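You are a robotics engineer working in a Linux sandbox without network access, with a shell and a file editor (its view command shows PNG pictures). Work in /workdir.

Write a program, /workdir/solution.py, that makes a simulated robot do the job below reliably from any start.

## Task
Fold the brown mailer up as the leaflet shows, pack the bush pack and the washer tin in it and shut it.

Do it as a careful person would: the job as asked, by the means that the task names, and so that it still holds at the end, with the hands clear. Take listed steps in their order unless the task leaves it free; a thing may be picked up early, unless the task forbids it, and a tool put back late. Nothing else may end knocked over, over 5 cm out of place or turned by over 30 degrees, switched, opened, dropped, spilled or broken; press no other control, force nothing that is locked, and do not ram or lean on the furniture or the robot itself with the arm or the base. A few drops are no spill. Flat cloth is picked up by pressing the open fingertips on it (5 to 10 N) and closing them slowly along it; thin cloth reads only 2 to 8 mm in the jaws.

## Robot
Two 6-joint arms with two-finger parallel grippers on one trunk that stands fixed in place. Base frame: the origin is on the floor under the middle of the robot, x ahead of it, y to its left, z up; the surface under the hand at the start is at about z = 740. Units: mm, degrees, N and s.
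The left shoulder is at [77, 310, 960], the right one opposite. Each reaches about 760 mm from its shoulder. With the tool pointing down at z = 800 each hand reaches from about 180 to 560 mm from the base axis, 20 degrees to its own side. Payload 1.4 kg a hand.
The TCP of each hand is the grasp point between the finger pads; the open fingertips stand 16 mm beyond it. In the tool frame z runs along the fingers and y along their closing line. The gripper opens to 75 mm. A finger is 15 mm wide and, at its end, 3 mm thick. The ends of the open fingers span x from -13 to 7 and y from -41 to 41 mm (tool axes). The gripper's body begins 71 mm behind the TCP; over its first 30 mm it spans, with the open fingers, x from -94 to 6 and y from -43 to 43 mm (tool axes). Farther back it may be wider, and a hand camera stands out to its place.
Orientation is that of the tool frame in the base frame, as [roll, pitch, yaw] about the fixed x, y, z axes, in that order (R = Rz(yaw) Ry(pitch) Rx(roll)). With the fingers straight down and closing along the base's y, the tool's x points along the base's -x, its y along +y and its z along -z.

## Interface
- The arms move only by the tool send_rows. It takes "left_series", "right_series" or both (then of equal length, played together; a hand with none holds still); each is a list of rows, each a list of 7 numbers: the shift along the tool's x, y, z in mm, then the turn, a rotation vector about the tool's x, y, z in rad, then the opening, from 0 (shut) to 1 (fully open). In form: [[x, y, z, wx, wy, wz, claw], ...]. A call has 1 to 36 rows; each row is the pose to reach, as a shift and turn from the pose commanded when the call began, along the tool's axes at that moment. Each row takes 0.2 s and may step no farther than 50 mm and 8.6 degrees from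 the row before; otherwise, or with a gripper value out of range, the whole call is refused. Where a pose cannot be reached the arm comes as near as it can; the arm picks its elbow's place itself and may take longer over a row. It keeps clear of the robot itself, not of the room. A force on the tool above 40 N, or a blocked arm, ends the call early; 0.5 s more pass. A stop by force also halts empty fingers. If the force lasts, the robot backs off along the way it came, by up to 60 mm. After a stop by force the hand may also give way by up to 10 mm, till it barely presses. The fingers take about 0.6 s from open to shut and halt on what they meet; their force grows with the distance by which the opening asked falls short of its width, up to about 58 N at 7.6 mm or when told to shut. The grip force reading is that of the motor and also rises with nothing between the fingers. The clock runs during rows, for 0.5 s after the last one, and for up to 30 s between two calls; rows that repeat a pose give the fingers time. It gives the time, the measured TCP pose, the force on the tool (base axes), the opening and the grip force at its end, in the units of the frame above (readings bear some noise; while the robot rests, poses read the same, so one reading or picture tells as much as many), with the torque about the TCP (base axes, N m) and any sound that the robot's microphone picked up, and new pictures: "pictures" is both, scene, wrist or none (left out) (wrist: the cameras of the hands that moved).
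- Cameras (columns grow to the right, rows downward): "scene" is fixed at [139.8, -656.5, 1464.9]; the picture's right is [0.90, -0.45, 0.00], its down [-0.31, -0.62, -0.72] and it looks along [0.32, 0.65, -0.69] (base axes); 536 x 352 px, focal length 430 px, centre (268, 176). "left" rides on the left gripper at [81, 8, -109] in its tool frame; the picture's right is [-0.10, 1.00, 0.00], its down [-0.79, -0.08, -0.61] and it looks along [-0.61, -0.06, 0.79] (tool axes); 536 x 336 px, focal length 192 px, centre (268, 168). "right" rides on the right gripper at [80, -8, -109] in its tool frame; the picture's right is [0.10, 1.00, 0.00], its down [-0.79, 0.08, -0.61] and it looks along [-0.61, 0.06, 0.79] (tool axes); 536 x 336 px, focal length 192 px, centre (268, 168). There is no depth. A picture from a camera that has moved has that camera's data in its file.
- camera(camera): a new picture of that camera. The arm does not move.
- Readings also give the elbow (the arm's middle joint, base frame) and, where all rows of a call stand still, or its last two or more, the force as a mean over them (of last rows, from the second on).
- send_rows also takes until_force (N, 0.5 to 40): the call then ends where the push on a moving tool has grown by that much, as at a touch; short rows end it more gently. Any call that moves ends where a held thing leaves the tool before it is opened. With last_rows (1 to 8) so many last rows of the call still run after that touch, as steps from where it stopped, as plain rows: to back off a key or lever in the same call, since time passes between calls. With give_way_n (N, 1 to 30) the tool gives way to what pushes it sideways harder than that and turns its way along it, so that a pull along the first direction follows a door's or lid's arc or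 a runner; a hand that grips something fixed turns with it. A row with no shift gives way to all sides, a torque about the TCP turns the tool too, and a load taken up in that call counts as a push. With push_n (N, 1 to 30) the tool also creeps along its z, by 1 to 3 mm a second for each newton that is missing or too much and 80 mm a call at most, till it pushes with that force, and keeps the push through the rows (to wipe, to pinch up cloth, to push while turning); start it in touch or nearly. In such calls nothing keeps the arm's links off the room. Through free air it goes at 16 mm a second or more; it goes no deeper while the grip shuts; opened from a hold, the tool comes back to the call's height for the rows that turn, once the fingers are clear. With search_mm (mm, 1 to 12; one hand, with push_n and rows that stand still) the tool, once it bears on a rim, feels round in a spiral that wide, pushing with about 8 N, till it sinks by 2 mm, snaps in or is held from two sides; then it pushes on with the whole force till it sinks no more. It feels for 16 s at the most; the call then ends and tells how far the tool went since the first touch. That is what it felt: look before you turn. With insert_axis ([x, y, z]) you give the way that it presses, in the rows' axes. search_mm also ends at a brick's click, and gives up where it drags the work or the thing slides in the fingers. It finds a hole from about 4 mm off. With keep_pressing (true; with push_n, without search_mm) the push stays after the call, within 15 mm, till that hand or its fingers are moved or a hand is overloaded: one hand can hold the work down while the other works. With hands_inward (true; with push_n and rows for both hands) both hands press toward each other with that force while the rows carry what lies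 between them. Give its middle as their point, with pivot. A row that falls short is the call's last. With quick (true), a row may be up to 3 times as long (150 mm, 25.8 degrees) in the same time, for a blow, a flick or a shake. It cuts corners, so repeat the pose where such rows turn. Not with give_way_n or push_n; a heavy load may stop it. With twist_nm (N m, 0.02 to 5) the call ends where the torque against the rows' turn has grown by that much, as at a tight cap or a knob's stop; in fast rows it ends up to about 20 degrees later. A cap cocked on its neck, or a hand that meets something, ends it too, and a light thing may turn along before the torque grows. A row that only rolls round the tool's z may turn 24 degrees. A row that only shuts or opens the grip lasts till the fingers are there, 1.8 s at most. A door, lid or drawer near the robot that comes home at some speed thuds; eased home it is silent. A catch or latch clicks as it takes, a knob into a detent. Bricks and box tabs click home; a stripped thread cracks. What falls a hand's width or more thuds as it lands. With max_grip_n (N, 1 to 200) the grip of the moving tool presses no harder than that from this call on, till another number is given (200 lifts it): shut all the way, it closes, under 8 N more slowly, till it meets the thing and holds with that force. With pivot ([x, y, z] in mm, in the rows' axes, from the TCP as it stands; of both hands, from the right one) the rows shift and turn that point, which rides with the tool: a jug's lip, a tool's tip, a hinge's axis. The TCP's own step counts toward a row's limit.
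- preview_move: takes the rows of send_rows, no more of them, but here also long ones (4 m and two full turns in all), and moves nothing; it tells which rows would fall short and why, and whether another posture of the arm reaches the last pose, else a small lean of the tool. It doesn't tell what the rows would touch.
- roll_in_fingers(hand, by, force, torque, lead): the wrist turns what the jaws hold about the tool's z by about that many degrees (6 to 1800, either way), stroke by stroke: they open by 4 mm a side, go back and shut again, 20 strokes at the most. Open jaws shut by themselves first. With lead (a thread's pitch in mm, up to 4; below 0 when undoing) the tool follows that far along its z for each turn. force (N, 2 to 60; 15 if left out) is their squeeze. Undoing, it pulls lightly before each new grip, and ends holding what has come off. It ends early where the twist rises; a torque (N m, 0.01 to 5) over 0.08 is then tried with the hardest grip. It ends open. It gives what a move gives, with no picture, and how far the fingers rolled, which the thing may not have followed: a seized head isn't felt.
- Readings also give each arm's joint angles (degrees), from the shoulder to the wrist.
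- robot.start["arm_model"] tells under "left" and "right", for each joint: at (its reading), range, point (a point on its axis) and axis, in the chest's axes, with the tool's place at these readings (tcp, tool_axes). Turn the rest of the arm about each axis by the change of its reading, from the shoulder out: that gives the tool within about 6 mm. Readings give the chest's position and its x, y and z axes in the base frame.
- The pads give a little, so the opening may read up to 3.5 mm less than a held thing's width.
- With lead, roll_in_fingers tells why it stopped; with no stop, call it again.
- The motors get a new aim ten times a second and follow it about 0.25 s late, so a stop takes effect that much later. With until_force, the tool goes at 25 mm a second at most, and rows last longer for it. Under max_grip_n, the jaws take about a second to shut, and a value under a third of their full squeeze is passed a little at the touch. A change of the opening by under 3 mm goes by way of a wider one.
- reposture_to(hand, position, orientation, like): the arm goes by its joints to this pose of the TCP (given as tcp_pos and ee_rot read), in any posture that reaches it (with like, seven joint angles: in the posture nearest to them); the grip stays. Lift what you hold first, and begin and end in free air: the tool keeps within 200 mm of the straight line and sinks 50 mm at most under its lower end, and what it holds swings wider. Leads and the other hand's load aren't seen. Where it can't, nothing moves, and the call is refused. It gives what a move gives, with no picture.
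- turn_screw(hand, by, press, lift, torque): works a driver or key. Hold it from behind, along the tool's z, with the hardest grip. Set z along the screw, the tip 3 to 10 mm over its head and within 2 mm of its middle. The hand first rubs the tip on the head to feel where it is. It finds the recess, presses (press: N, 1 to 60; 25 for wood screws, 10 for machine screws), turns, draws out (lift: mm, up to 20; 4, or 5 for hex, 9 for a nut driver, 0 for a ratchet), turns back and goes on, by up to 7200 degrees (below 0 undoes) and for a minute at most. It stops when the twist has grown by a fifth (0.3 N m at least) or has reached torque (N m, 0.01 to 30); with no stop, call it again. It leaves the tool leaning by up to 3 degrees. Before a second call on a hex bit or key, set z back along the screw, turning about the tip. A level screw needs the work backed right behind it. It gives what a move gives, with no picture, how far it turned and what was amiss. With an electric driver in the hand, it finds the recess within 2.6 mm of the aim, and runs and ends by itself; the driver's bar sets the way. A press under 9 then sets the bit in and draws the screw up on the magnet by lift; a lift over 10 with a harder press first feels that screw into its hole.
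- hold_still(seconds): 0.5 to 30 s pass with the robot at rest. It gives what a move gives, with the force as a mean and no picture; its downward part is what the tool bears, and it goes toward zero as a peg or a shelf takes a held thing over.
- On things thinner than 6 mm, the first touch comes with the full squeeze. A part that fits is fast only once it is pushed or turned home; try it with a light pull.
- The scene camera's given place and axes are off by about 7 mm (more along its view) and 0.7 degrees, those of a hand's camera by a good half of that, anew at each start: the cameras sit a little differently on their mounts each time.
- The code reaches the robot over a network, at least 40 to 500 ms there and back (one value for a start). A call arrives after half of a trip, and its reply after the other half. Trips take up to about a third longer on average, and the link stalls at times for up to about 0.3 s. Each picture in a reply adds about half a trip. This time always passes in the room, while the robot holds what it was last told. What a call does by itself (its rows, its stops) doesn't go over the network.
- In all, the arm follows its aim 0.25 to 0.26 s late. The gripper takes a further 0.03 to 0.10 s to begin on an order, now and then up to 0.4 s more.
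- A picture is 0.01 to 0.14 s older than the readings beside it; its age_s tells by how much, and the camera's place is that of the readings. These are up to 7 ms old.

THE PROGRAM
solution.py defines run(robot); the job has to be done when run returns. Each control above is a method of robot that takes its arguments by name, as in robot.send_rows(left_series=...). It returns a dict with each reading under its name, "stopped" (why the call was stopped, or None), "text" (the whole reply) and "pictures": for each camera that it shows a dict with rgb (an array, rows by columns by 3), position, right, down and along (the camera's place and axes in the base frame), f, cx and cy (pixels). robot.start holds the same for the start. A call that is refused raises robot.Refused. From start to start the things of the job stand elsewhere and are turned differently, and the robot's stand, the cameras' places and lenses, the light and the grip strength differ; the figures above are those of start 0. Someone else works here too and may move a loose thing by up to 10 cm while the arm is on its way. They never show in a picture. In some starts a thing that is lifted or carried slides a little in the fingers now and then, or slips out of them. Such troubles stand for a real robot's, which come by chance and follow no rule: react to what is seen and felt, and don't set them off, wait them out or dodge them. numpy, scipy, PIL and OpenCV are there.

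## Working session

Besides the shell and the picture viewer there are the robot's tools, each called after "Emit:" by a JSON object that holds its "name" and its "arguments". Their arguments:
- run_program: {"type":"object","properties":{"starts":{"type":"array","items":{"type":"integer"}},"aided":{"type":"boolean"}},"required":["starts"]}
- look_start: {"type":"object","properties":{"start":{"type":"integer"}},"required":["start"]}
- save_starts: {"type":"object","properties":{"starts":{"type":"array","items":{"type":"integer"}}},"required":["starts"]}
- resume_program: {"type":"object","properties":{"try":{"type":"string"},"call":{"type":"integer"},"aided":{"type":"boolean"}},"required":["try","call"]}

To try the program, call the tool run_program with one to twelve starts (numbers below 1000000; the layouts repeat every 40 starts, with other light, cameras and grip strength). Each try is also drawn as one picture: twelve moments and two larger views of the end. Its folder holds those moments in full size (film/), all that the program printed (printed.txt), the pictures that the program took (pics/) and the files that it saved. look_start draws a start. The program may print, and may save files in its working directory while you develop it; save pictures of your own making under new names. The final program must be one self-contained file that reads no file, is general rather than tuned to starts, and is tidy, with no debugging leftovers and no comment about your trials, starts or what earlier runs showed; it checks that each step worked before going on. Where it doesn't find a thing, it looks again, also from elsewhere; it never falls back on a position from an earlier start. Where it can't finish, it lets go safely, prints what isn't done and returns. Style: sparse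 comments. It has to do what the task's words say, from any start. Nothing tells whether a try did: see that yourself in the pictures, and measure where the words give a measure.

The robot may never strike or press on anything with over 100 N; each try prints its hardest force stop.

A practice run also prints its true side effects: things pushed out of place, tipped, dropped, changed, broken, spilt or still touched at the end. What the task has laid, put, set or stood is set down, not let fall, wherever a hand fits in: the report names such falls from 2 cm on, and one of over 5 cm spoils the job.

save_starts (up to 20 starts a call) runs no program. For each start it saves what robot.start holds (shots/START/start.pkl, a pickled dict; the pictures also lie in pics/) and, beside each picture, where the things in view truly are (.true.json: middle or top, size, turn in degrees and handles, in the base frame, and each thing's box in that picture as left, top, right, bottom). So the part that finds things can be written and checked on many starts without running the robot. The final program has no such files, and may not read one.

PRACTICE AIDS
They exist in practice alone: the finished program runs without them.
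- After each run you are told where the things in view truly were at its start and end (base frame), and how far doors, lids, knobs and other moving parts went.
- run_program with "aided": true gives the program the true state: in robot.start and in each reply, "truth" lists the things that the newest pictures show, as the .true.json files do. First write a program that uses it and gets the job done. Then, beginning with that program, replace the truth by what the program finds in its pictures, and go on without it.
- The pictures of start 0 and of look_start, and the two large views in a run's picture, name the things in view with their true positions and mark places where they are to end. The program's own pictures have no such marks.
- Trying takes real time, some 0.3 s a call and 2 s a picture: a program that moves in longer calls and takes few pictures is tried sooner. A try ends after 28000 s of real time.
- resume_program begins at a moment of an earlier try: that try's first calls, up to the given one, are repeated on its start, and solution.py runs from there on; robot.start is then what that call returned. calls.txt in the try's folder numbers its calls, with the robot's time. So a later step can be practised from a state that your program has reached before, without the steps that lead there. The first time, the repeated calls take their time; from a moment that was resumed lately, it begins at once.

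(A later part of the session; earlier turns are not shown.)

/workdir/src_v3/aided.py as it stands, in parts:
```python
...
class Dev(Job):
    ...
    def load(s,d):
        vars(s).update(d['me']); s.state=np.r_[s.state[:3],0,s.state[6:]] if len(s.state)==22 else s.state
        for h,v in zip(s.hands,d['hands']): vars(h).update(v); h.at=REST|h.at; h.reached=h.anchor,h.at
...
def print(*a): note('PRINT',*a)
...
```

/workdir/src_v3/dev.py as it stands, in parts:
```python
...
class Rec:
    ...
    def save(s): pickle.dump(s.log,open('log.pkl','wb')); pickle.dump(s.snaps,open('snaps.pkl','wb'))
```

```bash
cd /workdir && ls && diff solution.py runs/070_start177/solution.py && echo same && ls runs/070_start177 runs/070_start177/pics | head -80
```

```text
all.sh
an.py
b.sh
cal.py
cal2.py
cal3.py
cb.py
chk.py
crop.py
des.py
dry.py
dry.txt
ed.py
exp
final.py
fing.py
geo.py
gl.py
gl2.py
inb.py
it.py
it2.py
last.sh
lay.py
lg.py
log.pkl
mk.py
mont.py
o.sh
out.txt
p.sh
peek.py
pics
pu.py
pv.py
pv2.py
pv3.py
q.py
runs
s.sh
sh.sh
shots
sim.py
snaps.pkl
solution.py
sq.py
src
src_aided_ok
src_v2
src_v3
start0
t.py
t2.py
t3.py
t4.py
t5.py
t6.py
t7.py
t8.py
tip.py
tk.py
tr.py
v
vis.py
same
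runs/070_start177:
calls.txt
film
film.png
pics
printed.txt
solution.py

runs/070_start177/pics:
000_left.json
000_left.png
000_right.json
000_right.png
000_scene.json
000_scene.png
005_left.json
005_left.png
007_right.json
007_right.png
010_left.json
010_left.png
011_right.json
011_right.png
015_left.json
015_left.png
016_right.json
016_right.png
020_left.json
020_left.png
021_right.json
021_right.png
024_left.json
024_left.png
025_right.json
025_right.png
029_left.json
029_left.png
030_right.json
030_right.png
035_left.json
035_left.png
036_right.json
036_right.png
045_left.json
045_left.png
049_left.json
049_left.png
057_left.json
057_left.png
060_left.json
060_left.png
061_right.json
061_right.png
066_left.json
066_left.png
067_right.json
067_right.png
076_left.json
076_left.png
077_right.json
077_right.png
082_right.json
082_right.png
084_left.json
084_left.png
093_left.json
093_left.png
094_right.json
094_right.png
097_left.json
097_left.png
101_left.json
101_left.png
104_left.json
104_left.png
108_left.json
108_left.png
111_left.json
111_left.png
115_left.json
```

View /workdir/runs/070_start177/film.png

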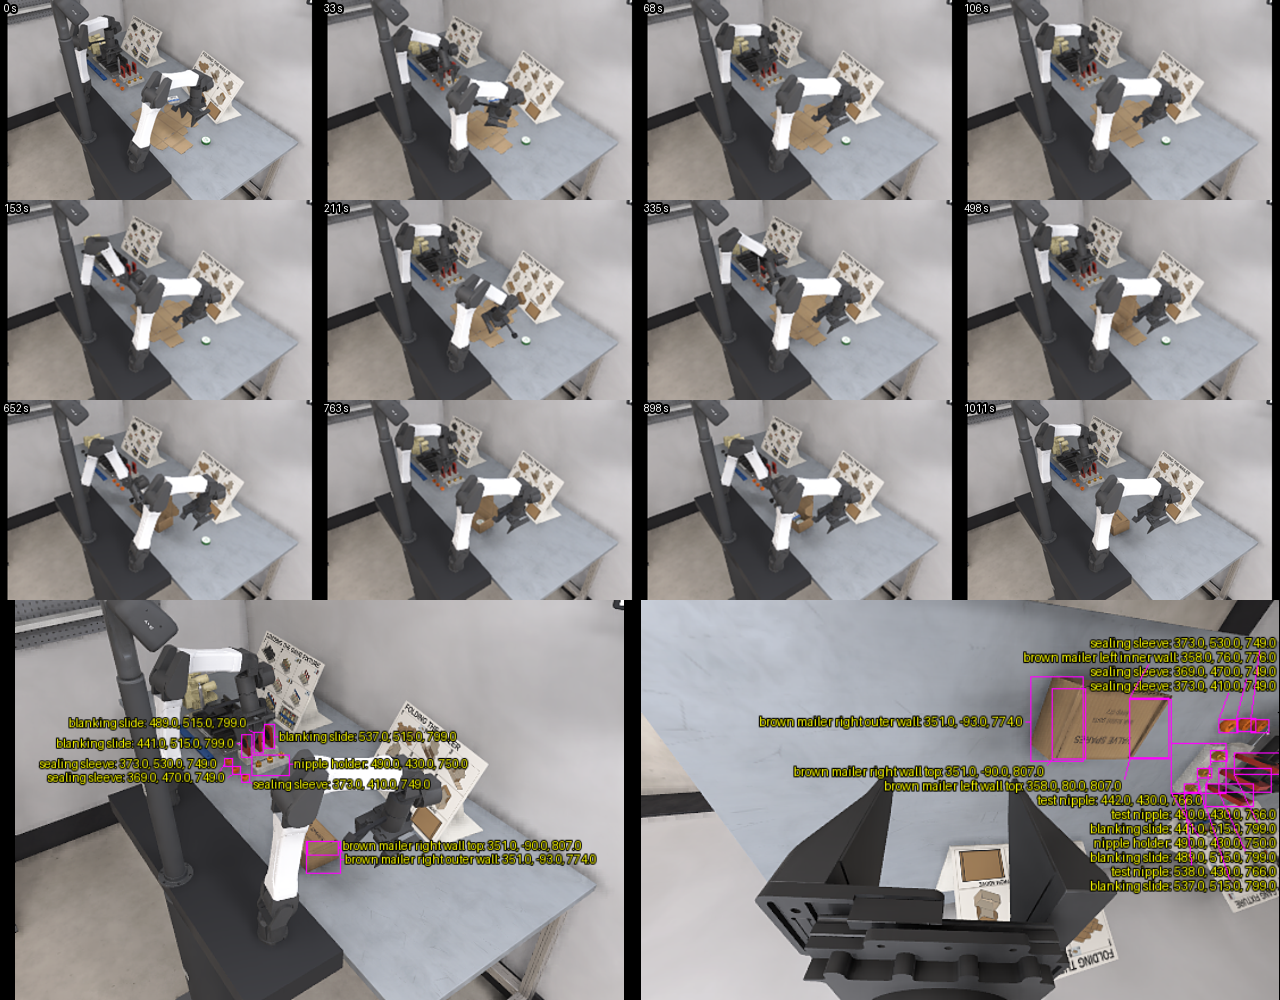

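View /workdir/runs/070_start180/film.png

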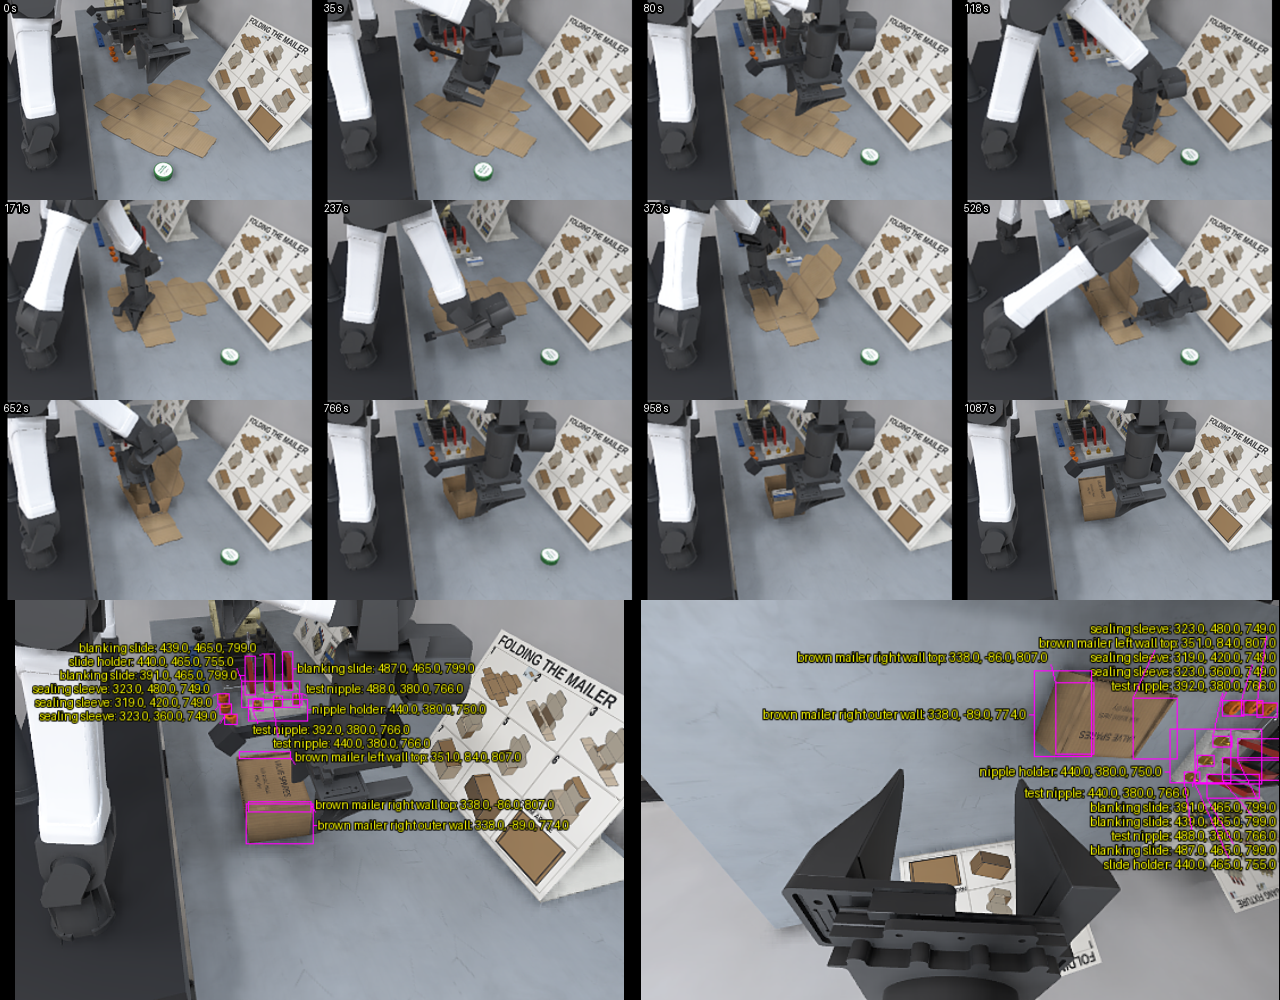

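```bash
cd /workdir && wc -l src/*.py && cat final.py && cat src/main.py
```

```text
   56 src/aided.py
  191 src/arms.py
   45 src/card.py
   43 src/dev.py
  379 src/fold.py
   67 src/items.py
  112 src/kin.py
   15 src/main.py
  238 src/move.py
  113 src/push.py
  267 src/vision.py
  122 src/watch.py
 1648 total
src=''.join(open(f'src/{m}.py').read() for m in 'kin card arms vision items push watch move fold main'.split())
open('solution.py','w').write(src); exec(compile(src,'solution.py','exec'),{})


def run(robot):
    job = Job(robot)
    steps = {'lay the blank out': job.get_ready, 'raise the walls': job.raise_walls, 'turn the ears in': job.turn_ears_in,
             'lock the side walls': job.lock_sides, 'pack the items': job.pack, 'fold the flaps': job.prepare_lid,
             'shut the lid': job.shut_lid}
    for k, step in enumerate(steps.values()):
        try:
            step()
        except (Unfinished, Setback, robot.Refused) as why:
            job.withdraw()
            print(f'Stopped ({why}). Not done: {", ".join(list(steps)[k:])}.')
            return
    print('The mailer is folded, packed and shut.')
```

```bash
cd /workdir && cat src/fold.py
```

```text
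NUDGES = (0, 2, -2, 3.5, -3.5)
ABOVE = dict(x=10, y=-25, z=140, out=10, spin=90)
# First and last angle, seconds there, and the hand's attitude at 0, 60, 120 and 165 degrees.
EAR_STROKES = {
    'back': ((-8, 95, 1, dict(z=18, out=52, front=(2, 20, 20, 20), spin=0)),
             (25, 168, 8, dict(z=22, out=(50, 50, 35, 35), front=(10, 10, 12, 22), spin=(114, 120, 120, 105)))),
    'front': ((-8, 166, 8, dict(z=24, out=50, front=0, spin=90)),),
}
SIDE_WALL = {'outer wall': 90, 'wall top': 80, 'inner wall': 100}
BESIDE_LID = dict(x=170, y=62, z=230, out=45, spin=90, tilt=-3, gap=50)


class Folder(Mover):
    """The handwork on the card. A crease springs back about half way, so each is bent well past square."""

    def pinch_lift(self, hand, x, y, top, grip, out=0):
        """One finger stands at (x, y) behind the hinge, the other levers the panel up by its edge."""
        way = np.sign(y)

        def tilted(deg, width, slide=0.0, **more):
            return dict(x=x, y=y + way * slide, out=out, front=way * deg, spin=90, off=way * width / 2, **more)

        self.approach(hand, **tilted(-2, OPEN, z=50, bear=0.68))
        self.bear_down(hand, 18 + grip / 2.4)
        hand.to(gap=0).dwell(4)
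        self.play(max_grip_n=grip)
        for deg in sweep(-2, top, 3):
            step = tilted(deg, 72 - 2 * (deg / 45) ** 2, 1.5, bear=1, press=np.interp(deg, (15, 45), (18 + grip / 2.4, 9 + grip)))
            T = hand.tool(hand.at | step)
            if hand.reaches(**step) and joints_for(hand.name, T)[1] > 0.5 and room(T, TRUNK_EDGE) > 10:
                top = abs(hand.to(**step).at['front'])
        self.linger(6)
        hand.to(**tilted(top, 70, 1.5, z=4, gap=OPEN, press=0)).to(**tilted(top, 70, 4, z=11))
        hand.to(**tilted(top - 7, 70, 4, z=43))
        self.play(max_grip_n=200)
        self.rest(hand.to(z=120, front=10 + 10 * way))

    def swing_lid(self, hand, top, seconds, exact=False):
        def behind(deg, clear=0, x=56, load=0):
            r, aside, out, front, spin = (np.interp(deg, (60, 100, 115, 130), v) for v in (
                (195, 190, 120, 56), (22, 9, 8, 4), (50, 50, 40, 28), (24, 8, 0, 0), (15, 0, 0, 0)))
            way, z = arc(r, deg, aside + clear)
            fy, up = arc(0, deg, -load / r)
            return dict(x=x, y=54 + way, z=z, out=out, front=front, spin=spin, gap=0, fy=fy, press=THICK / 2 - up)

        start = max(12, self.angle('back wall'))
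        self.approach(hand, **behind(start, -10, 170))
        hand.to(**behind(start, 12, 100)).to(**behind(start, 12))
        for deg in sweep(start, top, 5):
            hand.to(**behind(deg, load=220))
        if exact:
            self.linger(2)
            _, y, z = self.arms.tip(hand) - (0, 54, THICK / 2)
            hand.to(**behind(top + np.clip(1.5 * (top - 2 - np.degrees(np.arctan2(z, y))), -4, 9), load=220))
        self.linger(seconds)
        for deg in sweep(top, 0.5 * top, 7):
            hand.to(**behind(deg, 6))
        self.rest(hand.to(x=170))

    def raise_back(self, hand, other):
        y, front, spin = (np.interp(self.state[0], (252, 345), v) for v in ((8, -15), (-1, 22), (90, 100)))
        self.hold(other, x=65, y=y, out=45, front=front, spin=spin, gap=15)
        self.expect(self.angle('back wall') + self.angle('base'), 'back wall')
        self.expect(0, 'base')
        self.swing_lid(hand, 83 + front, 3)
        self.release(other)

    def crease_back(self, hand, other):
        self.hold(other, x=190, y=0, out=30, spin=90)
        self.swing_lid(hand, 147, 18, exact=True)
        self.expect(-8, 'left back ear', 'right back ear')
        self.release(other)

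    def crease_front(self, hand, other, lean, top=154):
        def behind(deg, r, load=0, **more):
            way, z = arc(r, deg, 3)
            fy, up = arc(0, deg, load / r)
            return dict(x=-30, y=-54 - way, z=max(z, 5), out=25, front=min(16, lean + deg / 4), spin=min(90, 82 + deg / 8),
                        gap=0, fy=fy, press=up - THICK / 2) | more

        self.hold(other, x=190, y=0, out=30, spin=90)
        self.approach(hand, **behind(0, 76, z=120, front=0))
        hand.to(z=30).to(step=15, z=5).to(step=8, turn=4, **behind(0, 58))
        for deg in sweep(0, top, 10):
            hand.to(**behind(deg, np.interp(deg, (0, 40, 90), (58, 48, 52)), min(220, 5 * deg)))
        self.linger(15)
        self.expect(-8, 'left front ear', 'right front ear')
        for deg in sweep(top, 100, 15):
            hand.to(**behind(deg, 54))
        self.rest(hand.to(z=130, front=0))
        self.release(other)

    def pinch_front(self, hand):
        self.approach(hand, x=70, y=-60, z=130, out=48, spin=90, gap=45)
        hand.to(x=31, y=-54, z=85).to(step=15, z=42).ease_shut()
        self.play()

    def leave_front(self, hand):
        self.rest(hand.to(gap=40).dwell(1).to(z=90, x=hand.at['x'] + 30).to(z=140, x=130))

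    def draw_to_bench(self, hand):
        self.pinch_front(hand)
        self.leave_front(hand.carry(self.bench, 15).dwell(2))

    def fold_ear(self, hand, wall, start, top, seconds, leans):
        way = 1 if wall == 'back' else -1
        hinge = 55.4 + arc(20, self.angle(wall + ' wall'))[0]

        def behind(deg, aside, **more):
            along, inward = arc(38, deg, aside)
            lean = {key: np.interp(deg, (0, 60, 120, 165), np.resize(v, 4)) for key, v in leans.items()}
            return dict(x=84.8 + along, y=way * (hinge - inward), gap=0, **lean) | more

        if start < 0:
            start = min(start, self.angle(f'{hand.name} {wall} ear') + 3)
        self.approach(hand, **behind(start, 18, x=200, z=90))
        hand.to(x=180, z=35).to(**behind(start, 18))
        self.play()
        for deg in sweep(start, top, 14):
            hand.to(**behind(deg, 5))
        self.linger(seconds)
        for deg in sweep(top, 0.4 * top, 20):
            hand.to(**behind(deg, 6))
        hand.to(x=180, z=50)

    def fold_ears(self, hand, other):
        self.pinch_front(other)
        for wall, strokes in EAR_STROKES.items():
            if self.angle(f'{hand.name} {wall} ear') < 70:
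                for stroke in strokes:
                    self.fold_ear(hand, wall, *stroke)
        self.rest(hand)
        self.leave_front(other)

    def square_back(self, hand, other, top):
        self.pinch_front(other)
        self.swing_lid(hand, top, 0.5)
        self.leave_front(other)

    def lift_side(self, hand, other):
        """The holding hand tips the box so that a finger gets under the flat side wall."""
        level = other.at
        self.approach(hand, x=250, y=-12, z=90, out=50, front=25, gap=0)
        other.to(x=level['x'] + 7, z=level['z'] + 8, out=level['out'] + 10, turn=2)
        self.play()
        hand.to(x=242, z=12).to(step=12, x=195).to(step=12, x=192, z=32, out=58)
        self.play()
        other.to(**level, turn=2)
        for deg in sweep(18, 90, 8):
            way, z = arc(105, deg, 4)
            gap = np.interp(deg, (50, 90), (0, 52))
            hand.to(x=88.2 + way, z=z, out=60, gap=gap, off=gap / 2)

    def lift_bent_side(self, hand):
        self.approach(hand, x=220, y=-12, z=80, out=55, front=25, off=-OPEN / 2)
        for deg in sweep(20, 90, 8):
            way, z = arc(46, deg, 4)
            hand.to(x=88.2 + way, z=z)

    def click_tabs(self, hand):
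        """Rocking the pinch one way lifts the tabs over the floor; the other way sinks them into their slots."""
        z = self.arms.tip(hand)[2] - 1
        for rock, grip in ((6, 12), (9, 20), (12, 28)):
            hand.to(x=64, z=z, gap=34, off=17, out=-rock).to(x=83, off=0, gap=24).ease_shut().to(out=rock - 6, turn=2).dwell(1)
            self.play(max_grip_n=48)
            hand.dwell(2).to(out=-11, turn=1.5)
            self.play(max_grip_n=grip)
            if self.arms.clicks >= 2:
                return

    def roll_side(self, hand, other):
        bent = self.inspect(*(f'{hand.name} {part}' for part in SIDE_WALL))[1:].sum() > 60
        self.arms.clicks = 0
        self.pinch_front(other)
        if bent:
            self.lift_bent_side(hand)
        else:
            self.lift_side(hand, other)
        # The lower finger keeps the outer wall upright while the upper one rolls the inner wall over.
        for deg in sweep(55 * bent, 155, 10):
            way, z = arc(np.interp(deg, (0, 90), (47, 42)), 90 + deg, 2)
            x, z = np.interp(deg, (0, 90), (88, 81.3)) + way, 66 + z
            across, down = 91 - x, max(0, z - 48)
            gap = np.hypot(across, down)
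            hand.to(x=x, z=z, out=min(60, np.degrees(np.arctan2(down, across))), gap=gap, off=gap / 2)
        self.play()
        self.click_tabs(hand)
        hand.to(gap=40, out=0).dwell(1).to(z=95, y=-35, out=10)
        self.play(max_grip_n=200)
        self.rest(hand.to(z=110, x=120))
        self.leave_front(other)

    def press_wall(self, hand, x):
        self.approach(hand, x=x, y=-10, z=120, out=6, front=15, spin=90, gap=0)
        hand.to(z=76).to(step=3, z=68).to(press=6).dwell(2).to(press=13).dwell(3).to(press=0)
        self.rest(hand.to(z=120))

    def stow(self, hand, name):
        if self.grasp(hand, name)[1] != dict(front=STOW_LEAN, out=0):
            self.set_aside(hand, name, self.spot(hand, footprint(self.pose)))
        slot = -28 if self.cargo.sum() * hand.s > 0 else 28
        self.take(hand, name)
        hand.to(z=38).carry(self.pose @ frame(p=(230 * hand.s, -12, 0)))
        self.play(carrying=True)
        hand.at = dict(hand.at, x=230, y=-12)
        self.look(self.arms.other(hand))
        hand.anchor = self.pose
        hand.to(x=165).to(x=140, z=88).to(x=slot).to(y=4, z=80).to(step=15, z=20).to(step=5, z=10)
        self.play(carrying=True)
        hand.to(gap=61).dwell(2).to(step=15, z=80).to(y=-30, z=110)
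        self.play(max_grip_n=200)
        del self.loads[hand]
        self.rest(hand.to(x=200))

    def holds(self, hand, name, area):
        """Whether about that much of the box's floor is covered."""
        if self.places[name] is None:
            self.approach(hand, **dict(ABOVE, x=150, y=-50))
            view, = self.views(hand.to(x=ABOVE['x']).to(**ABOVE))
            self.rest(hand.to(y=-50).to(x=150))
            floor = block(range(-76, 77), range(-48, 49), [20])
            self.cargo = floor[view.unrolled(view.brown(), apply(self.pose, floor[None]))[0] < 0, 0]
        return len(self.cargo) > area

    def fold_wing(self, hand, other, top=163):
        def behind(deg, aside, **more):
            along, inward = arc(40, deg, aside)
            return dict(x=76.7 + along, y=61 - inward, z=125, gap=0, out=62, front=np.interp(deg, (0, 90), (0, 40)),
                        spin=-30) | more

        self.approach(other, **BESIDE_LID)
        other.to(x=100, z=205).to(step=15, x=52, z=156).to(gap=0).dwell(2)
        self.play()
        self.approach(hand, **behind(0, 25, x=200))
        hand.to(**behind(0, 25))
        for deg in sweep(0, top, 12):
            hand.to(**behind(deg, 6))
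        self.linger(8)
        for deg in sweep(top, 80, 20):
            hand.to(**behind(deg, 8))
        self.rest(hand.to(x=200, z=160))
        self.rest(other.to(gap=50).dwell(1).to(x=100, z=205).to(**BESIDE_LID))

    def fold_tuck(self, hand, other, top):
        def on_flap(deg, r=30, x=38):
            way, z = arc(r, 90 + deg)
            return dict(x=x, y=62 + way + max(0, deg) * 0.25, z=169 + z, out=60, tilt=deg)

        self.pinch_front(other)
        self.approach(hand, **BESIDE_LID)
        hand.to(x=110, z=210).to(step=15, **on_flap(-3)).to(gap=0).dwell(2)
        for deg in sweep(-3, top, 7):
            hand.to(**on_flap(deg))
        self.linger(8)
        for deg in sweep(top, 50, 7):
            hand.to(**on_flap(deg))
        self.rest(hand.to(gap=30).dwell(1).to(**on_flap(50, 70, 130)))
        self.leave_front(other)

    def shut(self, hand, other):
        """One finger curls the tuck flap in while the other brings the lid down; the other hand backs the box."""
        hinge = 54 + arc(65, self.angle('back wall'))[0]
        lean, curl = self.angle('back wall') + self.angle('lid') - 90, self.angle('tuck flap')
        start, lag = max(12, lean + 8), np.zeros(2)

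        def astride(lid, tuck, gap=42, aside=2, front=4.5, rear=2.5):
            tilt = np.interp(lid, (18, 30, 42, 68), (8, 12, 18, 34))
            along, down = way_of(90 + lid), way_of(90 + lid + tuck)
            r = 38 if gap > 42 else np.linalg.solve(np.c_[-down, -along], 39 * way_of(tilt))[0]
            y, z = (np.interp(lid, (0, 25), (hinge, 54.5)), 66.2) + lag + (
                104.7 * along + r * down + aside * way_of(lid + tuck))
            force = front * way_of(lid + tuck) + rear * way_of(lid)
            return dict(x=0, y=y, z=z, gap=gap, off=gap / 2, out=24, tilt=tilt, spin=90, fy=-force[0], press=force[1],
                        bear=0.5)

        self.approach(other, x=170, y=82, z=70, out=56, front=-10, gap=0)
        other.to(x=110, z=25).to(x=26).to(y=hinge + 5)
        self.play()
        self.approach(hand, **astride(lean, curl, 62, 2, 0, 0) | dict(x=140, z=235))
        hand.to(x=0, z=225).to(step=15, **astride(lean, curl, 62, 6, 0, 0))
        for tuck in sweep(curl, 108, 20):
            hand.to(step=10, **astride(np.interp(tuck, (70, 108), (lean, start)), tuck, 62, rear=0))
        for lid in (*sweep(start, 68, 9), 68):
            hand.to(step=10, **astride(lid, 112))
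            self.play()
            lag = np.clip(0.3 * lag + 0.7 * ((hand.at['y'], hand.at['z']) - self.arms.tip(hand)[1:]), (-28, -18), 5)
        y, z = vec(hand.at['y'], hand.at['z']) + 42 * way_of(34)
        hand.at = dict(hand.at, y=y, z=z, off=-21, bear=-0.5)
        hand.to(gap=OPEN, off=-OPEN / 2, tilt=10, z=z - 9, y=y - 3, fy=-1, press=4, bear=1, step=6, turn=4)
        self.play()
        hand.to(step=4, y=-18, z=66, fy=0, press=12).to(step=2, y=-30)
        self.linger(12)
        hand.to(step=4, z=80, press=0).to(z=150)
        self.play()
        self.rest(hand, other.to(y=80).to(x=120).to(x=180, z=100))

    def press_lid(self, hand):
        self.approach(hand, x=0, y=-25, z=150, out=15, spin=90, gap=0)
        hand.to(z=110).to(step=4, z=66, press=12)
        self.linger(15)
        self.rest(hand.to(step=4, z=80, press=0).to(z=150))

    def lid_is_down(self):
        self.look(*(hand.to(x=200, y=0, z=45, out=50) for hand in self.hands), changed=('lid',))
        self.rest(*self.hands)
        return self.angle('back wall') + self.angle('lid') > 170


class Job(Folder):
    def work(self, what, done, step, tries=3):
        def attempt(k):
            self.keep_in_place()
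            step(k)

        self.achieve(what, done, attempt, tries)

    def fold(self, what, folds, slack, step, tries=3):
        """Repeats the step till the folds are seen within slack of their angles."""
        def attempt(k):
            step(k)
            for fold, deg in folds.items():
                self.expect(deg, fold)

        self.work(what, lambda: np.all(self.inspect(*folds) + slack > list(folds.values())), attempt, tries)

    def keep_in_place(self):
        if self.angle('front wall') < 65:
            self.lay_out(self.slack)
        elif self.angle('lid') < 12:
            self.achieve('bring the box back', lambda: self.lies_in_place(self.slack),
                         lambda _: self.draw_to_bench(self.left if self.state[1] > 0 else self.right))

    def get_ready(self):
        self.achieve('find the blank', lambda: self.table is not None, lambda _: self.survey())
        self.choose_bench(294, 372)
        self.lay_out(12)
        self.work('see the blank from close by', lambda: self.studied, lambda _: self.study())

    def raise_walls(self):
        left, right = self.hands
        self.work('lift the back wall', lambda: self.inspect('back wall', 'base').sum() > 8,
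                  lambda k: self.pinch_lift(right, 95, 43.7 + NUDGES[k], 48, 16), len(NUDGES))
        self.fold('raise the back wall', {'back wall': 48, 'base': 0}, 15, lambda _: self.raise_back(right, left))
        self.choose_bench(180, 380)
        self.fold('lift the front wall', {'front wall': 14}, 5,
                  lambda k: self.pinch_lift(right, 74, NUDGES[k] - 46.5, 42, 10, 5), len(NUDGES))
        self.fold('stand the back wall up', {'back wall': 85}, 8, lambda _: self.crease_back(right, left))
        self.fold('stand the front wall up', {'front wall': 85}, 10, lambda k: self.crease_front(right, left, 14 - 3 * k))

    def turn_ears_in(self):
        for hand, other in self.pairs:
            self.fold(f'fold the {hand.name} ears in', {f'{hand.name} back ear': 85, f'{hand.name} front ear': 90}, 25,
                      lambda _: self.fold_ears(hand, other))
        self.fold('square the back wall', {'back wall': 86}, 4, lambda k: self.square_back(*self.hands, 100 + 4 * k))

    def lock_sides(self):
        for hand, other in self.pairs:
            locked = {f'{hand.name} {part}': deg for part, deg in SIDE_WALL.items()}
            self.fold(f'roll the {hand.name} wall in', locked, (12, 90, 90), lambda _: self.roll_side(hand, other), 4)
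            self.expect([*locked.values(), 90, 90], *locked, hand.name + ' front ear', hand.name + ' back ear')
            self.work(f'click the {hand.name} tabs home', lambda: self.arms.clicks >= 2,
                      lambda k: self.press_wall(hand, 80 - NUDGES[k]), len(NUDGES))

    def pack(self):
        for hand, name, area in zip((self.right, self.left), ITEMS, (1100, 4000)):
            self.work(f'pack the {name}', lambda: self.holds(hand, name, area), lambda _: self.stow(hand, name), 5)

    def prepare_lid(self):
        for hand, other in self.pairs:
            self.fold(f'fold the {hand.name} lid wing', {f'{hand.name} lid wing': 91}, 10,
                      lambda _: self.fold_wing(hand, other))
        self.fold('fold the tuck flap', {'tuck flap': 48}, 12, lambda k: self.fold_tuck(self.right, self.left, 76 + 4 * k))

    def shut_lid(self):
        self.choose_bench(226, 358)
        self.fold('tuck the lid in', {'lid': 92, 'tuck flap': 88}, 24, lambda _: self.shut(self.right, self.left), 4)
        self.achieve('press the lid home', self.lid_is_down, lambda _: self.press_lid(self.right))
```

```bash
cd /workdir && cat src/move.py src/watch.py
```

```text
TRUNK_X = 150
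TRUNK_EDGE = block([TRUNK_X], range(-430, 431, 20), (845, 870, 893))
BODY_SOLIDS = gripper_solids(OPEN)[2:] + [CAMERA_SOLID]
STOW_LEAN = 27


def room(T, points):
    """How far the gripper's body stays from the points."""
    return min(np.linalg.norm(beyond(apply(inv(T), points), s.min(0), s.max(0)), axis=1).min() for s in BODY_SOLIDS)


class Mover(Watcher):
    """Brings the blank and the items where the folding needs them."""

    def __init__(self, robot):
        super().__init__(robot)
        self.holder, self.loads, self.cargo = None, {}, vec()
        self.bench, self.slack = HOME, 0

    def choose_bench(self, behind, x):
        """Where the mailer is to lie for steps that need so much room behind its middle."""
        self.bench = upright(min(max(x, self.table.near + 56), self.table.far - behind), 0)
        self.slack = np.clip(13 + self.table.far - behind - x, 13, 20)

    def achieve(self, what, done, step, tries=3):
        setbacks = 0
        for attempt in range(tries + 1):
            try:
                if done():
                    return
                if attempt < tries:
                    step(attempt)
            except Setback as why:
                print(f'While trying to {what}: {why}')
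                self.withdraw()
                setbacks += 1
                if setbacks > 5:
                    break
        raise Unfinished(f'could not {what}')

    def withdraw(self):
        """Puts back what a hand carries, lets go and takes both hands away."""
        for hand in self.hands:
            hand.rows, (hand.anchor, hand.at) = [], hand.reached
        for hand in sorted(self.hands, key=lambda hand: hand is self.holder):
            if hand in self.loads and self.arms.opening(hand) > 40:
                with suppress(Setback):
                    self.put_down(hand.to(z=100).to(x=hand.at['x'] + 60), self.loads[hand])
            self.loads.pop(hand, None)
            if hand.at != REST:
                with suppress(Setback):
                    hand.to(press=0, fx=0, fy=0, gap=min(OPEN, self.arms.opening(hand) + 12)).dwell(2).back_off(45)
                    hand.to(z=hand.at['z'] + 50)
                    self.play(max_grip_n=200)
                with suppress(Setback):
                    if max(apart(hand.anchor, self.pose)) < 30:
                        hand.to(**REST)
                    self.play()
                with suppress(Setback):
                    self.park(hand)

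    def approach(self, hand, **place):
        """Goes to a place by the mailer; the first hand to come makes sure that it is still there."""
        hand.anchor, other = self.pose, self.arms.other(hand)
        hand.to(**dict(REST, out=0) | place)
        if other.at == REST:
            self.holder = hand
            self.look(hand, other)
            if max(apart(hand.anchor, self.pose)) > 20:
                raise Setback('the mailer has moved')
            hand.anchor = self.pose

    def hold(self, hand, **place):
        self.approach(hand, z=110, **place)
        self.bear_down(hand, 22)

    def release(self, hand):
        hand.to(press=0, fx=0, fy=0).to(z=hand.at['z'] + 10).to(x=hand.at['x'] + 60, z=110)
        self.rest(hand)

    def locate(self, name, *hands):
        place = find_item(self.views(*hands), name, self.places[name])
        self.places[name] = place
        return place

    def search(self, name):
        if self.places[name] is None and self.locate(name, *self.hands) is None:
            self.places[name] = find_item(self.tour(), name)
        if self.places[name] is None:
            raise Setback(f'the {name} is not in sight')

    def grasp(self, hand, name):
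        """The best anchor and leans for taking the item; a pack taken askew lines up as the jaws shut."""
        self.search(name)
        (x, y, turn), card = self.places[name], rim_of(self.state)[::4]

        def merit(way):
            turn, skew, front, out = way
            anchor = upright(x, y, turn + skew)
            T = anchor @ inv(hand.anchor) @ hand.tool(dict(REST, x=0, y=0, z=7, out=out, front=front))
            leeway = min(self.leeway(hand, frame(p=Z * z) @ T, card) for z in (0, 90))
            astray = np.linalg.norm(self.table.bare - apply(T, CAMERA_SOLID).mean(0)[:2], axis=1).min()
            return (30 * leeway - abs(front - STOW_LEAN) - 3 * abs(out) - skew ** 2 / 12 - astray / 3
                    - abs(wrap(turn + skew + 90)) / 4)

        turns, skews = ((turn - 90, turn + 90), range(-24, 25, 12)) if name == 'bush pack' else (range(-180, 1, 15), [0])
        turn, skew, front, out = max(product(turns, skews, (STOW_LEAN, 12, -5, 42, 55), range(-14, 15, 7)), key=merit)
        return upright(x, y, turn + skew), dict(front=front, out=out)

    def take(self, hand, name):
        for _ in range(4):
            hand.anchor, leans = self.grasp(hand, name)
            self.arms.jump(hand, x=0, y=0, z=110, **leans)
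            for z in (90, 45):
                before, place = self.places[name], self.locate(name, hand.to(z=z))
                if place is None:
                    raise Setback(f'the {name} is not where it was')
                moved = upright(*place) @ inv(upright(*before))
                if max(apart(hand.anchor, moved @ hand.anchor)) > 18:
                    hand.to(z=110)
                    self.play()
                    break
                hand.anchor = moved @ hand.anchor
            else:
                hand.to().to(step=12, z=6.5 + 0.35 * abs(leans['out']))
                self.play()
                hand.to(z=hand.at['z'] - max(0, self.arms.tip(hand)[2] - hand.at['z'] - 2)).to(gap=0).dwell(4)
                self.play(max_grip_n=30)
                self.places[name] = None
                if 44 < self.arms.opening(hand) < 56:
                    self.loads[hand] = hand.anchor
                    return
                break
        raise Setback(f'the {name} is not in the jaws')

    def put_down(self, hand, anchor):
        hand.carry(anchor).to(x=0, y=0).to(step=8, z=7)
        self.play(carrying=True)
        hand.to(gap=68).dwell(2).to(z=100)
        self.play(max_grip_n=200)
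        del self.loads[hand]

    def set_aside(self, hand, name, spot):
        self.take(hand, name)
        self.put_down(hand.to(z=38), upright(*spot))
        self.locate(name, hand)
        self.park(hand)

    def spot(self, hand, taken):
        spots = self.table.bare[KDTree(taken).query(self.table.bare)[0] > 62]
        return spots[np.linalg.norm(spots - (502, -290 * hand.s), axis=1).argmin()]

    def clear(self, swept):
        """Takes the items out of the area that the given points cover."""
        area = KDTree(swept)
        for name, hand in zip(ITEMS, (self.right, self.left)):
            self.achieve(f'move the {name} out of the way',
                         lambda: self.places[name] is not None and area.query(self.places[name][:2])[0] > 48,
                         lambda _: self.set_aside(hand, name, self.spot(hand, swept)), 5)

    def slide(self, hand):
        self.play(push_n=3, insert_axis=(-hand.sent[2, :3]).tolist())

    def push_blank(self, goal_x):
        """Slides a fingertip along the table against the blank's edge."""
        path = plan_push(self.state, goal_x, self.table, [complex(*p[:2]) for p in self.places.values() if p is not None])
        path = apply(inv(HOME), np.c_[path, np.full(len(path), TABLE)])
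        ways, card = vec(*map(unit, np.gradient(path, axis=0))), rim_of(self.state)[::4]

        def stroke(hand, out, front, spin):
            z = abs(attitude(out, front, spin)[2, :2]) @ (8, 3) + 2
            return [dict(REST, x=x * hand.s, y=y, z=z, out=out, front=front, spin=spin, gap=0) for x, y, _ in path]

        def merit(manner):
            tools = [manner[0].tool(p) for p in stroke(*manner)]
            leeway = min(self.leeway(manner[0], T, card) for T in (frame(p=60 * Z) @ tools[0], *tools[::4], tools[-1]))
            digging = max(-0.1, (ways @ tools[0][:3, 2]).max())
            return 2 * min(leeway, 4) - 10 * digging - np.hypot(*manner[1:3]) / 30

        hand, *manner = max(product(self.hands, (-15, 0, 15), (-10, 5, 20, 35), (0, 50, 100)), key=merit)
        first, *others = stroke(hand, *manner)
        before = self.pose
        self.arms.jump(hand, **dict(first, z=75))
        self.look(hand.to(z=55), self.arms.other(hand))
        if max(apart(before, self.pose)) < 15:
            hand.to(z=first['z'] + 10).to(**first)
            self.play()
            hand.dwell(4).to(step=1.5, x=first['x'] + 18 * ways[0, 0] * hand.s, y=first['y'] + 18 * ways[0, 1])
            for p in others:
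                hand.to(step=9, **p)
            self.slide(hand)
            x, y, _ = 2 * path[-1] * (hand.s, 1, 1) - self.arms.tip(hand)
            self.slide(hand.to(step=6, x=x, y=y))
            hand.to(step=12, **dict(others[-1], z=first['z'] + 10))
        self.park(hand.to(step=8, z=20).to(z=80))

    def push_back_wall(self, hand):
        """One finger keeps the base down while the other pushes at the foot of the wall."""
        self.approach(hand, x=120, y=10, z=90, out=20, front=18, spin=90, gap=18, off=9)
        hand.to(x=0, z=40).to(z=16).to(z=8)
        self.play()
        hand.dwell(4).to(step=5, y=30 + arc(14, self.angle('back wall'))[0])
        self.slide(hand.carry(upright(self.bench[0, 3], self.state[1]), 9))
        self.rest(hand.to(step=8, y=15, z=20).to(z=40).to(x=120, y=-10, z=90))

    def lay_out(self, shift):
        """Brings the blank in front of the robot, clear of the leaflet."""
        middle = apply(self.bench, MIDDLE)
        poses = [frame(p=k * (middle - apply(self.pose, MIDDLE))) @ self.pose for k in np.linspace(0, 1, 20)]
        poses += [about(middle, Z, deg) @ self.bench for deg in sweep(wrap(self.state[2] + 90), 0, 6)] + [HOME]
        elbow_room = [disc(r) + HOME[:2, 3] + (-10, y) for r in (0, 40, 80) for y in (-220, 220)]
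        self.clear(np.vstack([footprint(pose) for pose in poses] + elbow_room))

        def push(_):
            if self.angle('back wall') > 30 and self.bench[0, 3] - self.state[0] > 12:
                return self.push_back_wall(self.right)
            self.push_blank(self.bench[0, 3])

        self.achieve('bring the blank in front of the robot', lambda: self.lies_in_place(shift), push, 20)

    def leeway(self, hand, T, card):
        """The least room that a tool frame leaves at the joints' limits and to what stands around."""
        x, y, z = apply(T, np.vstack(BODY_SOLIDS)).T
        rooms = np.r_[x[z < 930] - TRUNK_X - 15, (self.table.far + (z - TABLE) / 2 - x)[abs(y) < 270],
                      self.table.left + (z - TABLE) - y, z - TABLE - 8, room(T, card) - 10]
        return min(joints_for(hand.name, T)[1], rooms.min() / 4, 6)

    def bear_down(self, hand, press):
        hand.to(z=12).to(step=5, z=THICK).to(press=9).dwell(1)
        self.play()
        hand.to(z=self.arms.tip(hand)[2], press=press)
        self.play()

    def lies_in_place(self, shift):
        self.inspect()
        return np.less(apart(self.pose, self.bench), (shift, shift / 3)).all()


HOME = upright(372, 0)
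MIDDLE = vec(0, 45, 0)
SURVEY = ((260, -70, 260, 0, 4, 0), (400, -40, 250, -10, 15, -15), (370, 70, 270, 0, 42, 0), (200, 30, 270, 5, 30, 0),
          (200, 0, 200, 25, 10, 40), (170, 0, 220, 10, 0, 100), (190, -60, 200, 25, 0, -40))
CLOSE_UPS = ((200, -12, 70, 50, 25, 0), (90, -12, 90, 60, 25, 0), (100, 40, 125, 62, 20, -30), (70, 70, 140, 50, 10, 0),
             (84, -12, 70, 0, 25, 0), (30, -20, 130, 0, 15, 20), (95, 60, 70, 0, 5, 90), (60, -60, 70, 0, 0, 90),
             (-30, -70, 70, 25, 16, 90), (0, 0, 150, 24, 20, 90), (40, -54, 70, 42, 0, 90), (110, -40, 70, 50, 0, 90),
             (90, 40, 70, 40, 22, 128), (190, 0, 90, 30, 0, 90))


def waypoint(values):
    return dict(zip(('x', 'y', 'z', 'out', 'front', 'spin'), values))


def indices(folds):
    return [3 + FOLDS.index(fold) for fold in folds]


class Unfinished(Exception):
    """The job cannot go on."""


class Watcher:
    """Keeps track of the mailer and the items with the hands' cameras."""

    def __init__(self, robot):
        self.arms = Arms(robot, HOME)
        self.left, self.right = self.hands = self.arms.hands
        self.pairs = (self.hands[::-1], self.hands)
        self.state, self.table, self.places, self.seen = None, None, {}, (None,)
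        self.studied = False

    @property
    def pose(self):
        return upright(*self.state[:3])

    def angle(self, fold):
        return self.state[indices([fold])[0]]

    def expect(self, deg, *folds):
        self.state[indices(folds)] = deg

    def play(self, **options):
        self.arms.play(**options)

    def linger(self, seconds):
        self.play()
        self.arms.wait(seconds)

    def park(self, hand):
        self.play()
        hand.anchor = HOME
        self.arms.jump(hand, **REST)

    def rest(self, *hands):
        for hand in hands:
            hand.to(**REST)
        for hand in hands:
            self.park(hand)

    def views(self, *hands):
        self.play()
        if self.seen[0] is not self.arms.reply or self.seen[1] != hands:
            self.arms.wait(0.5)
            self.seen = self.arms.reply, hands, [View(self.arms, hand) for hand in hands]
        return list(self.seen[2])

    def calibrate(self, views, reaches):
        self.state, trims, share = fit_mailer(views, self.state, np.r_[30, 30, 10, [0] * len(FOLDS)], TRIM_SPREAD, reaches)
        if share < 0.7:
            raise Setback('the blank is not clearly seen')
        for hand in self.hands:
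            hand.trim = trims[hand]

    def tour(self):
        views = []
        for values in SURVEY:
            for hand in self.hands:
                hand.to(**waypoint(values))
            views += self.views(*self.hands)
        self.rest(*self.hands)
        return views

    def survey(self):
        for hand in sorted(self.hands, key=lambda hand: -abs(self.arms.reading(hand)[1, 3])):
            self.arms.jump(hand)
        views = self.tour()
        for k in range(2):
            fit_mount(views[k::2])
            learn_table_tint(views[k::2])
        self.state = find_blank(views)
        self.calibrate(views, (25, 20, 14, 8, 4, 3, 3))
        self.places = {name: find_item(views, name) for name in ITEMS}
        self.table = Table(views, self.pose, self.places.values())

    def study(self):
        """Learns each arm's errors in the postures that the folding takes."""
        views = self.views(*self.hands)
        for hand in self.hands:
            for values in CLOSE_UPS:
                views += self.views(hand.to(**waypoint(values)))
            self.rest(hand)
        self.calibrate(views, (14, 8, 4, 3, 3))
        self.studied = True

    def look(self, *hands, changed=()):
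        """Updates the mailer's state; the changed folds may stand at any angle."""
        views = self.views(*hands) if hands else self.tour()
        state, share = track(views, self.state, indices(changed))
        if share < 0.4:
            raise Setback('the mailer is not clearly seen')
        kept = [0, 1, 2] + indices((*changed, 'back wall', 'front wall', 'lid'))
        self.state[kept] = state[kept]

    def inspect(self, *folds):
        try:
            self.look(*self.hands, changed=folds)
        except Setback:
            self.look(changed=folds)
        return vec(*map(self.angle, folds))
```

```bash
cd /workdir && cat mont.py && cat runs/070_start177/pics/005_left.json && cat > inside.py <<'E'
import sys,glob,json,numpy as np
from PIL import Image,ImageDraw
run=sys.argv[1]
ims=[]
for d in sorted(glob.glob(f'runs/{run}_start*')):
    best=[]
    for j in sorted(glob.glob(d+'/pics/*_left.json'),key=lambda s:int(s.split('/')[-1].split('_')[0])):
        c=json.load(open(j))
        p=np.array(c['position']); a=np.array(c['along'])
        best.append((j,p,a))
    if len(sys.argv)>2:
        for j,p,a in best[-40:]: print(j,p.round(),a.round(2))
        break
    cand=[j for j,p,a in best if abs(p[1])<70 and p[0]<310 and 950<p[2]<1020 and a[0]>0.45 and a[2]<-0.65]
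    j=cand[-1]
    im=Image.open(j[:-4]+'png').convert('RGB').crop((140,20,400,230)).resize((325,262))
    ImageDraw.Draw(im).text((3,3),d.split('start')[1]+' '+j.split('/')[-1],fill=(255,255,0))
    ims.append(im)
if ims:
    W,H=ims[0].size;c=4;r=(len(ims)+c-1)//c
    o=Image.new('RGB',(W*c,H*r))
    for k,im in enumerate(ims):o.paste(im,(k%c*W,k//c*H))
    o.save('v/a.png')
E
python3 inside.py 070 x
```

```text
import sys, glob, numpy as np, cv2
from PIL import Image
def mont(ims, cols=3, out='v/a.png', labels=None):
    h=max(i.shape[0] for i in ims); w=max(i.shape[1] for i in ims)
    rows=(len(ims)+cols-1)//cols
    o=np.zeros((rows*h,cols*w,3),'u1')
    for k,i in enumerate(ims):
        y,x=k//cols*h,k%cols*w
        o[y:y+i.shape[0],x:x+i.shape[1]]=i
        if labels: cv2.putText(o,str(labels[k]),(x+3,y+14),0,.5,(255,255,0),1,cv2.LINE_AA)
    Image.fromarray(o).save(out)
if __name__=='__main__':
    cols=int(sys.argv[1]); sc=float(sys.argv[2]); fs=sys.argv[3:]
    mont([cv2.resize(np.array(Image.open(f).convert('RGB')),None,fx=sc,fy=sc,interpolation=cv2.INTER_CUBIC if sc>1 else cv2.INTER_AREA) for f in fs],cols,labels=[f.split('/')[-1][:-4] for f in fs])
{"position": [209.9, 269.6, 1118.2], "right": [0.1008, 0.9949, 0.0015], "down": [0.7469, -0.0767, 0.6604], "along": [0.6572, -0.0654, -0.7509], "f": 191.7, "cx": 268.0, "cy": 168.0, "age_s": 0.05}runs/070_start177/pics/214_left.json [ 253.  331. 1079.] [ 0.62 -0.22 -0.75]
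runs/070_start177/pics/218_left.json [320. 209. 882.] [ 0.19 -0.98 -0.11]
runs/070_start177/pics/231_left.json [ 250.  332. 1082.] [ 0.61 -0.22 -0.76]
runs/070_start177/pics/237_left.json [ 250.  332. 1082.] [ 0.61 -0.22 -0.76]
runs/070_start177/pics/248_left.json [ 250.  332. 1082.] [ 0.61 -0.22 -0.76]
runs/070_start177/pics/253_left.json [353. 329. 920.] [ 0.06 -0.92 -0.38]
runs/070_start177/pics/267_left.json [ 250.  331. 1081.] [ 0.62 -0.21 -0.76]
runs/070_start177/pics/272_left.json [353. 328. 921.] [ 0.05 -0.92 -0.39]
runs/070_start177/pics/285_left.json [ 250.  330. 1082.] [ 0.62 -0.21 -0.76]
runs/070_start177/pics/289_left.json [298. 218. 897.] [ 0.07 -0.99 -0.07]
runs/070_start177/pics/309_left.json [ 250.  332. 1081.] [ 0.62 -0.22 -0.76]
runs/070_start177/pics/314_left.json [ 250.  332. 1081.] [ 0.62 -0.22 -0.76]
runs/070_start177/pics/332_left.json [ 250.  331. 1081.] [ 0.62 -0.21 -0.76]
runs/070_start177/pics/337_left.json [ 250.  331. 1081.] [ 0.62 -0.21 -0.76]
runs/070_start177/pics/347_left.json [ 250.  331. 1082.] [ 0.62 -0.21 -0.76]
runs/070_start177/pics/351_left.json [300. 216. 897.] [ 0.06 -1.   -0.07]
runs/070_start177/pics/371_left.json [ 249.  331. 1081.] [ 0.62 -0.21 -0.76]
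runs/070_start177/pics/376_left.json [ 249.  331. 1081.] [ 0.62 -0.21 -0.76]
runs/070_start177/pics/380_left.json [ 249.  331. 1081.] [ 0.62 -0.21 -0.76]
runs/070_start177/pics/385_left.json [ 249.  331. 1081.] [ 0.62 -0.21 -0.76]
runs/070_start177/pics/399_left.json [ 250.  332. 1082.] [ 0.61 -0.21 -0.76]
runs/070_start177/pics/413_left.json [ 250.  332. 1082.] [ 0.61 -0.21 -0.76]
runs/070_start177/pics/421_left.json [ 250.  332. 1082.] [ 0.61 -0.21 -0.76]
runs/070_start177/pics/429_left.json [ 250.  332. 1082.] [ 0.61 -0.21 -0.76]
runs/070_start177/pics/434_left.json [366. 281. 906.] [ 0.91 -0.   -0.41]
runs/070_start177/pics/437_left.json [368. 283. 861.] [ 0.91 -0.01 -0.42]
runs/070_start177/pics/449_left.json [305. 245. 991.] [ 0.06 -0.75 -0.66]
runs/070_start177/pics/453_left.json [343. 108. 992.] [ 0.06 -0.75 -0.66]
runs/070_start177/pics/458_left.json [ 249.  331. 1081.] [ 0.62 -0.21 -0.76]
runs/070_start177/pics/462_left.json [ 417.  322. 1005.] [ 0.06 -0.99 -0.14]
runs/070_start177/pics/472_left.json [ 250.  331. 1082.] [ 0.61 -0.21 -0.76]
runs/070_start177/pics/478_left.json [ 250.  331. 1082.] [ 0.62 -0.21 -0.76]
runs/070_start177/pics/487_left.json [ 250.  331. 1081.] [ 0.62 -0.21 -0.76]
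runs/070_start177/pics/491_left.json [300. 213. 896.] [ 0.07 -1.   -0.06]
runs/070_start177/pics/502_left.json [ 249.  332. 1081.] [ 0.62 -0.21 -0.76]
runs/070_start177/pics/506_left.json [301. 214. 896.] [ 0.08 -0.99 -0.07]
runs/070_start177/pics/513_left.json [ 250.  332. 1081.] [ 0.62 -0.22 -0.75]
runs/070_start177/pics/517_left.json [384. 282. 887.] [ 0.47 -0.73 -0.5 ]
runs/070_start177/pics/537_left.json [ 250.  332. 1081.] [ 0.62 -0.22 -0.76]
runs/070_start177/pics/541_left.json [288. 295. 867.] [ 0.6  -0.62 -0.51]
```

```bash
cd /workdir && sed -i 's/if abs(p\[1\])<70 and p\[0\]<310 and 950<p\[2\]<1020 and a\[0\]>0.45 and a\[2\]<-0.65/if abs(p[1]-108)<45 and 960<p[2]<1020 and abs(a[1]+0.75)<0.1/; s/crop((140,20,400,230))/crop((150,50,390,244))/' inside.py && python3 inside.py 070
```

```text
(no output)
```

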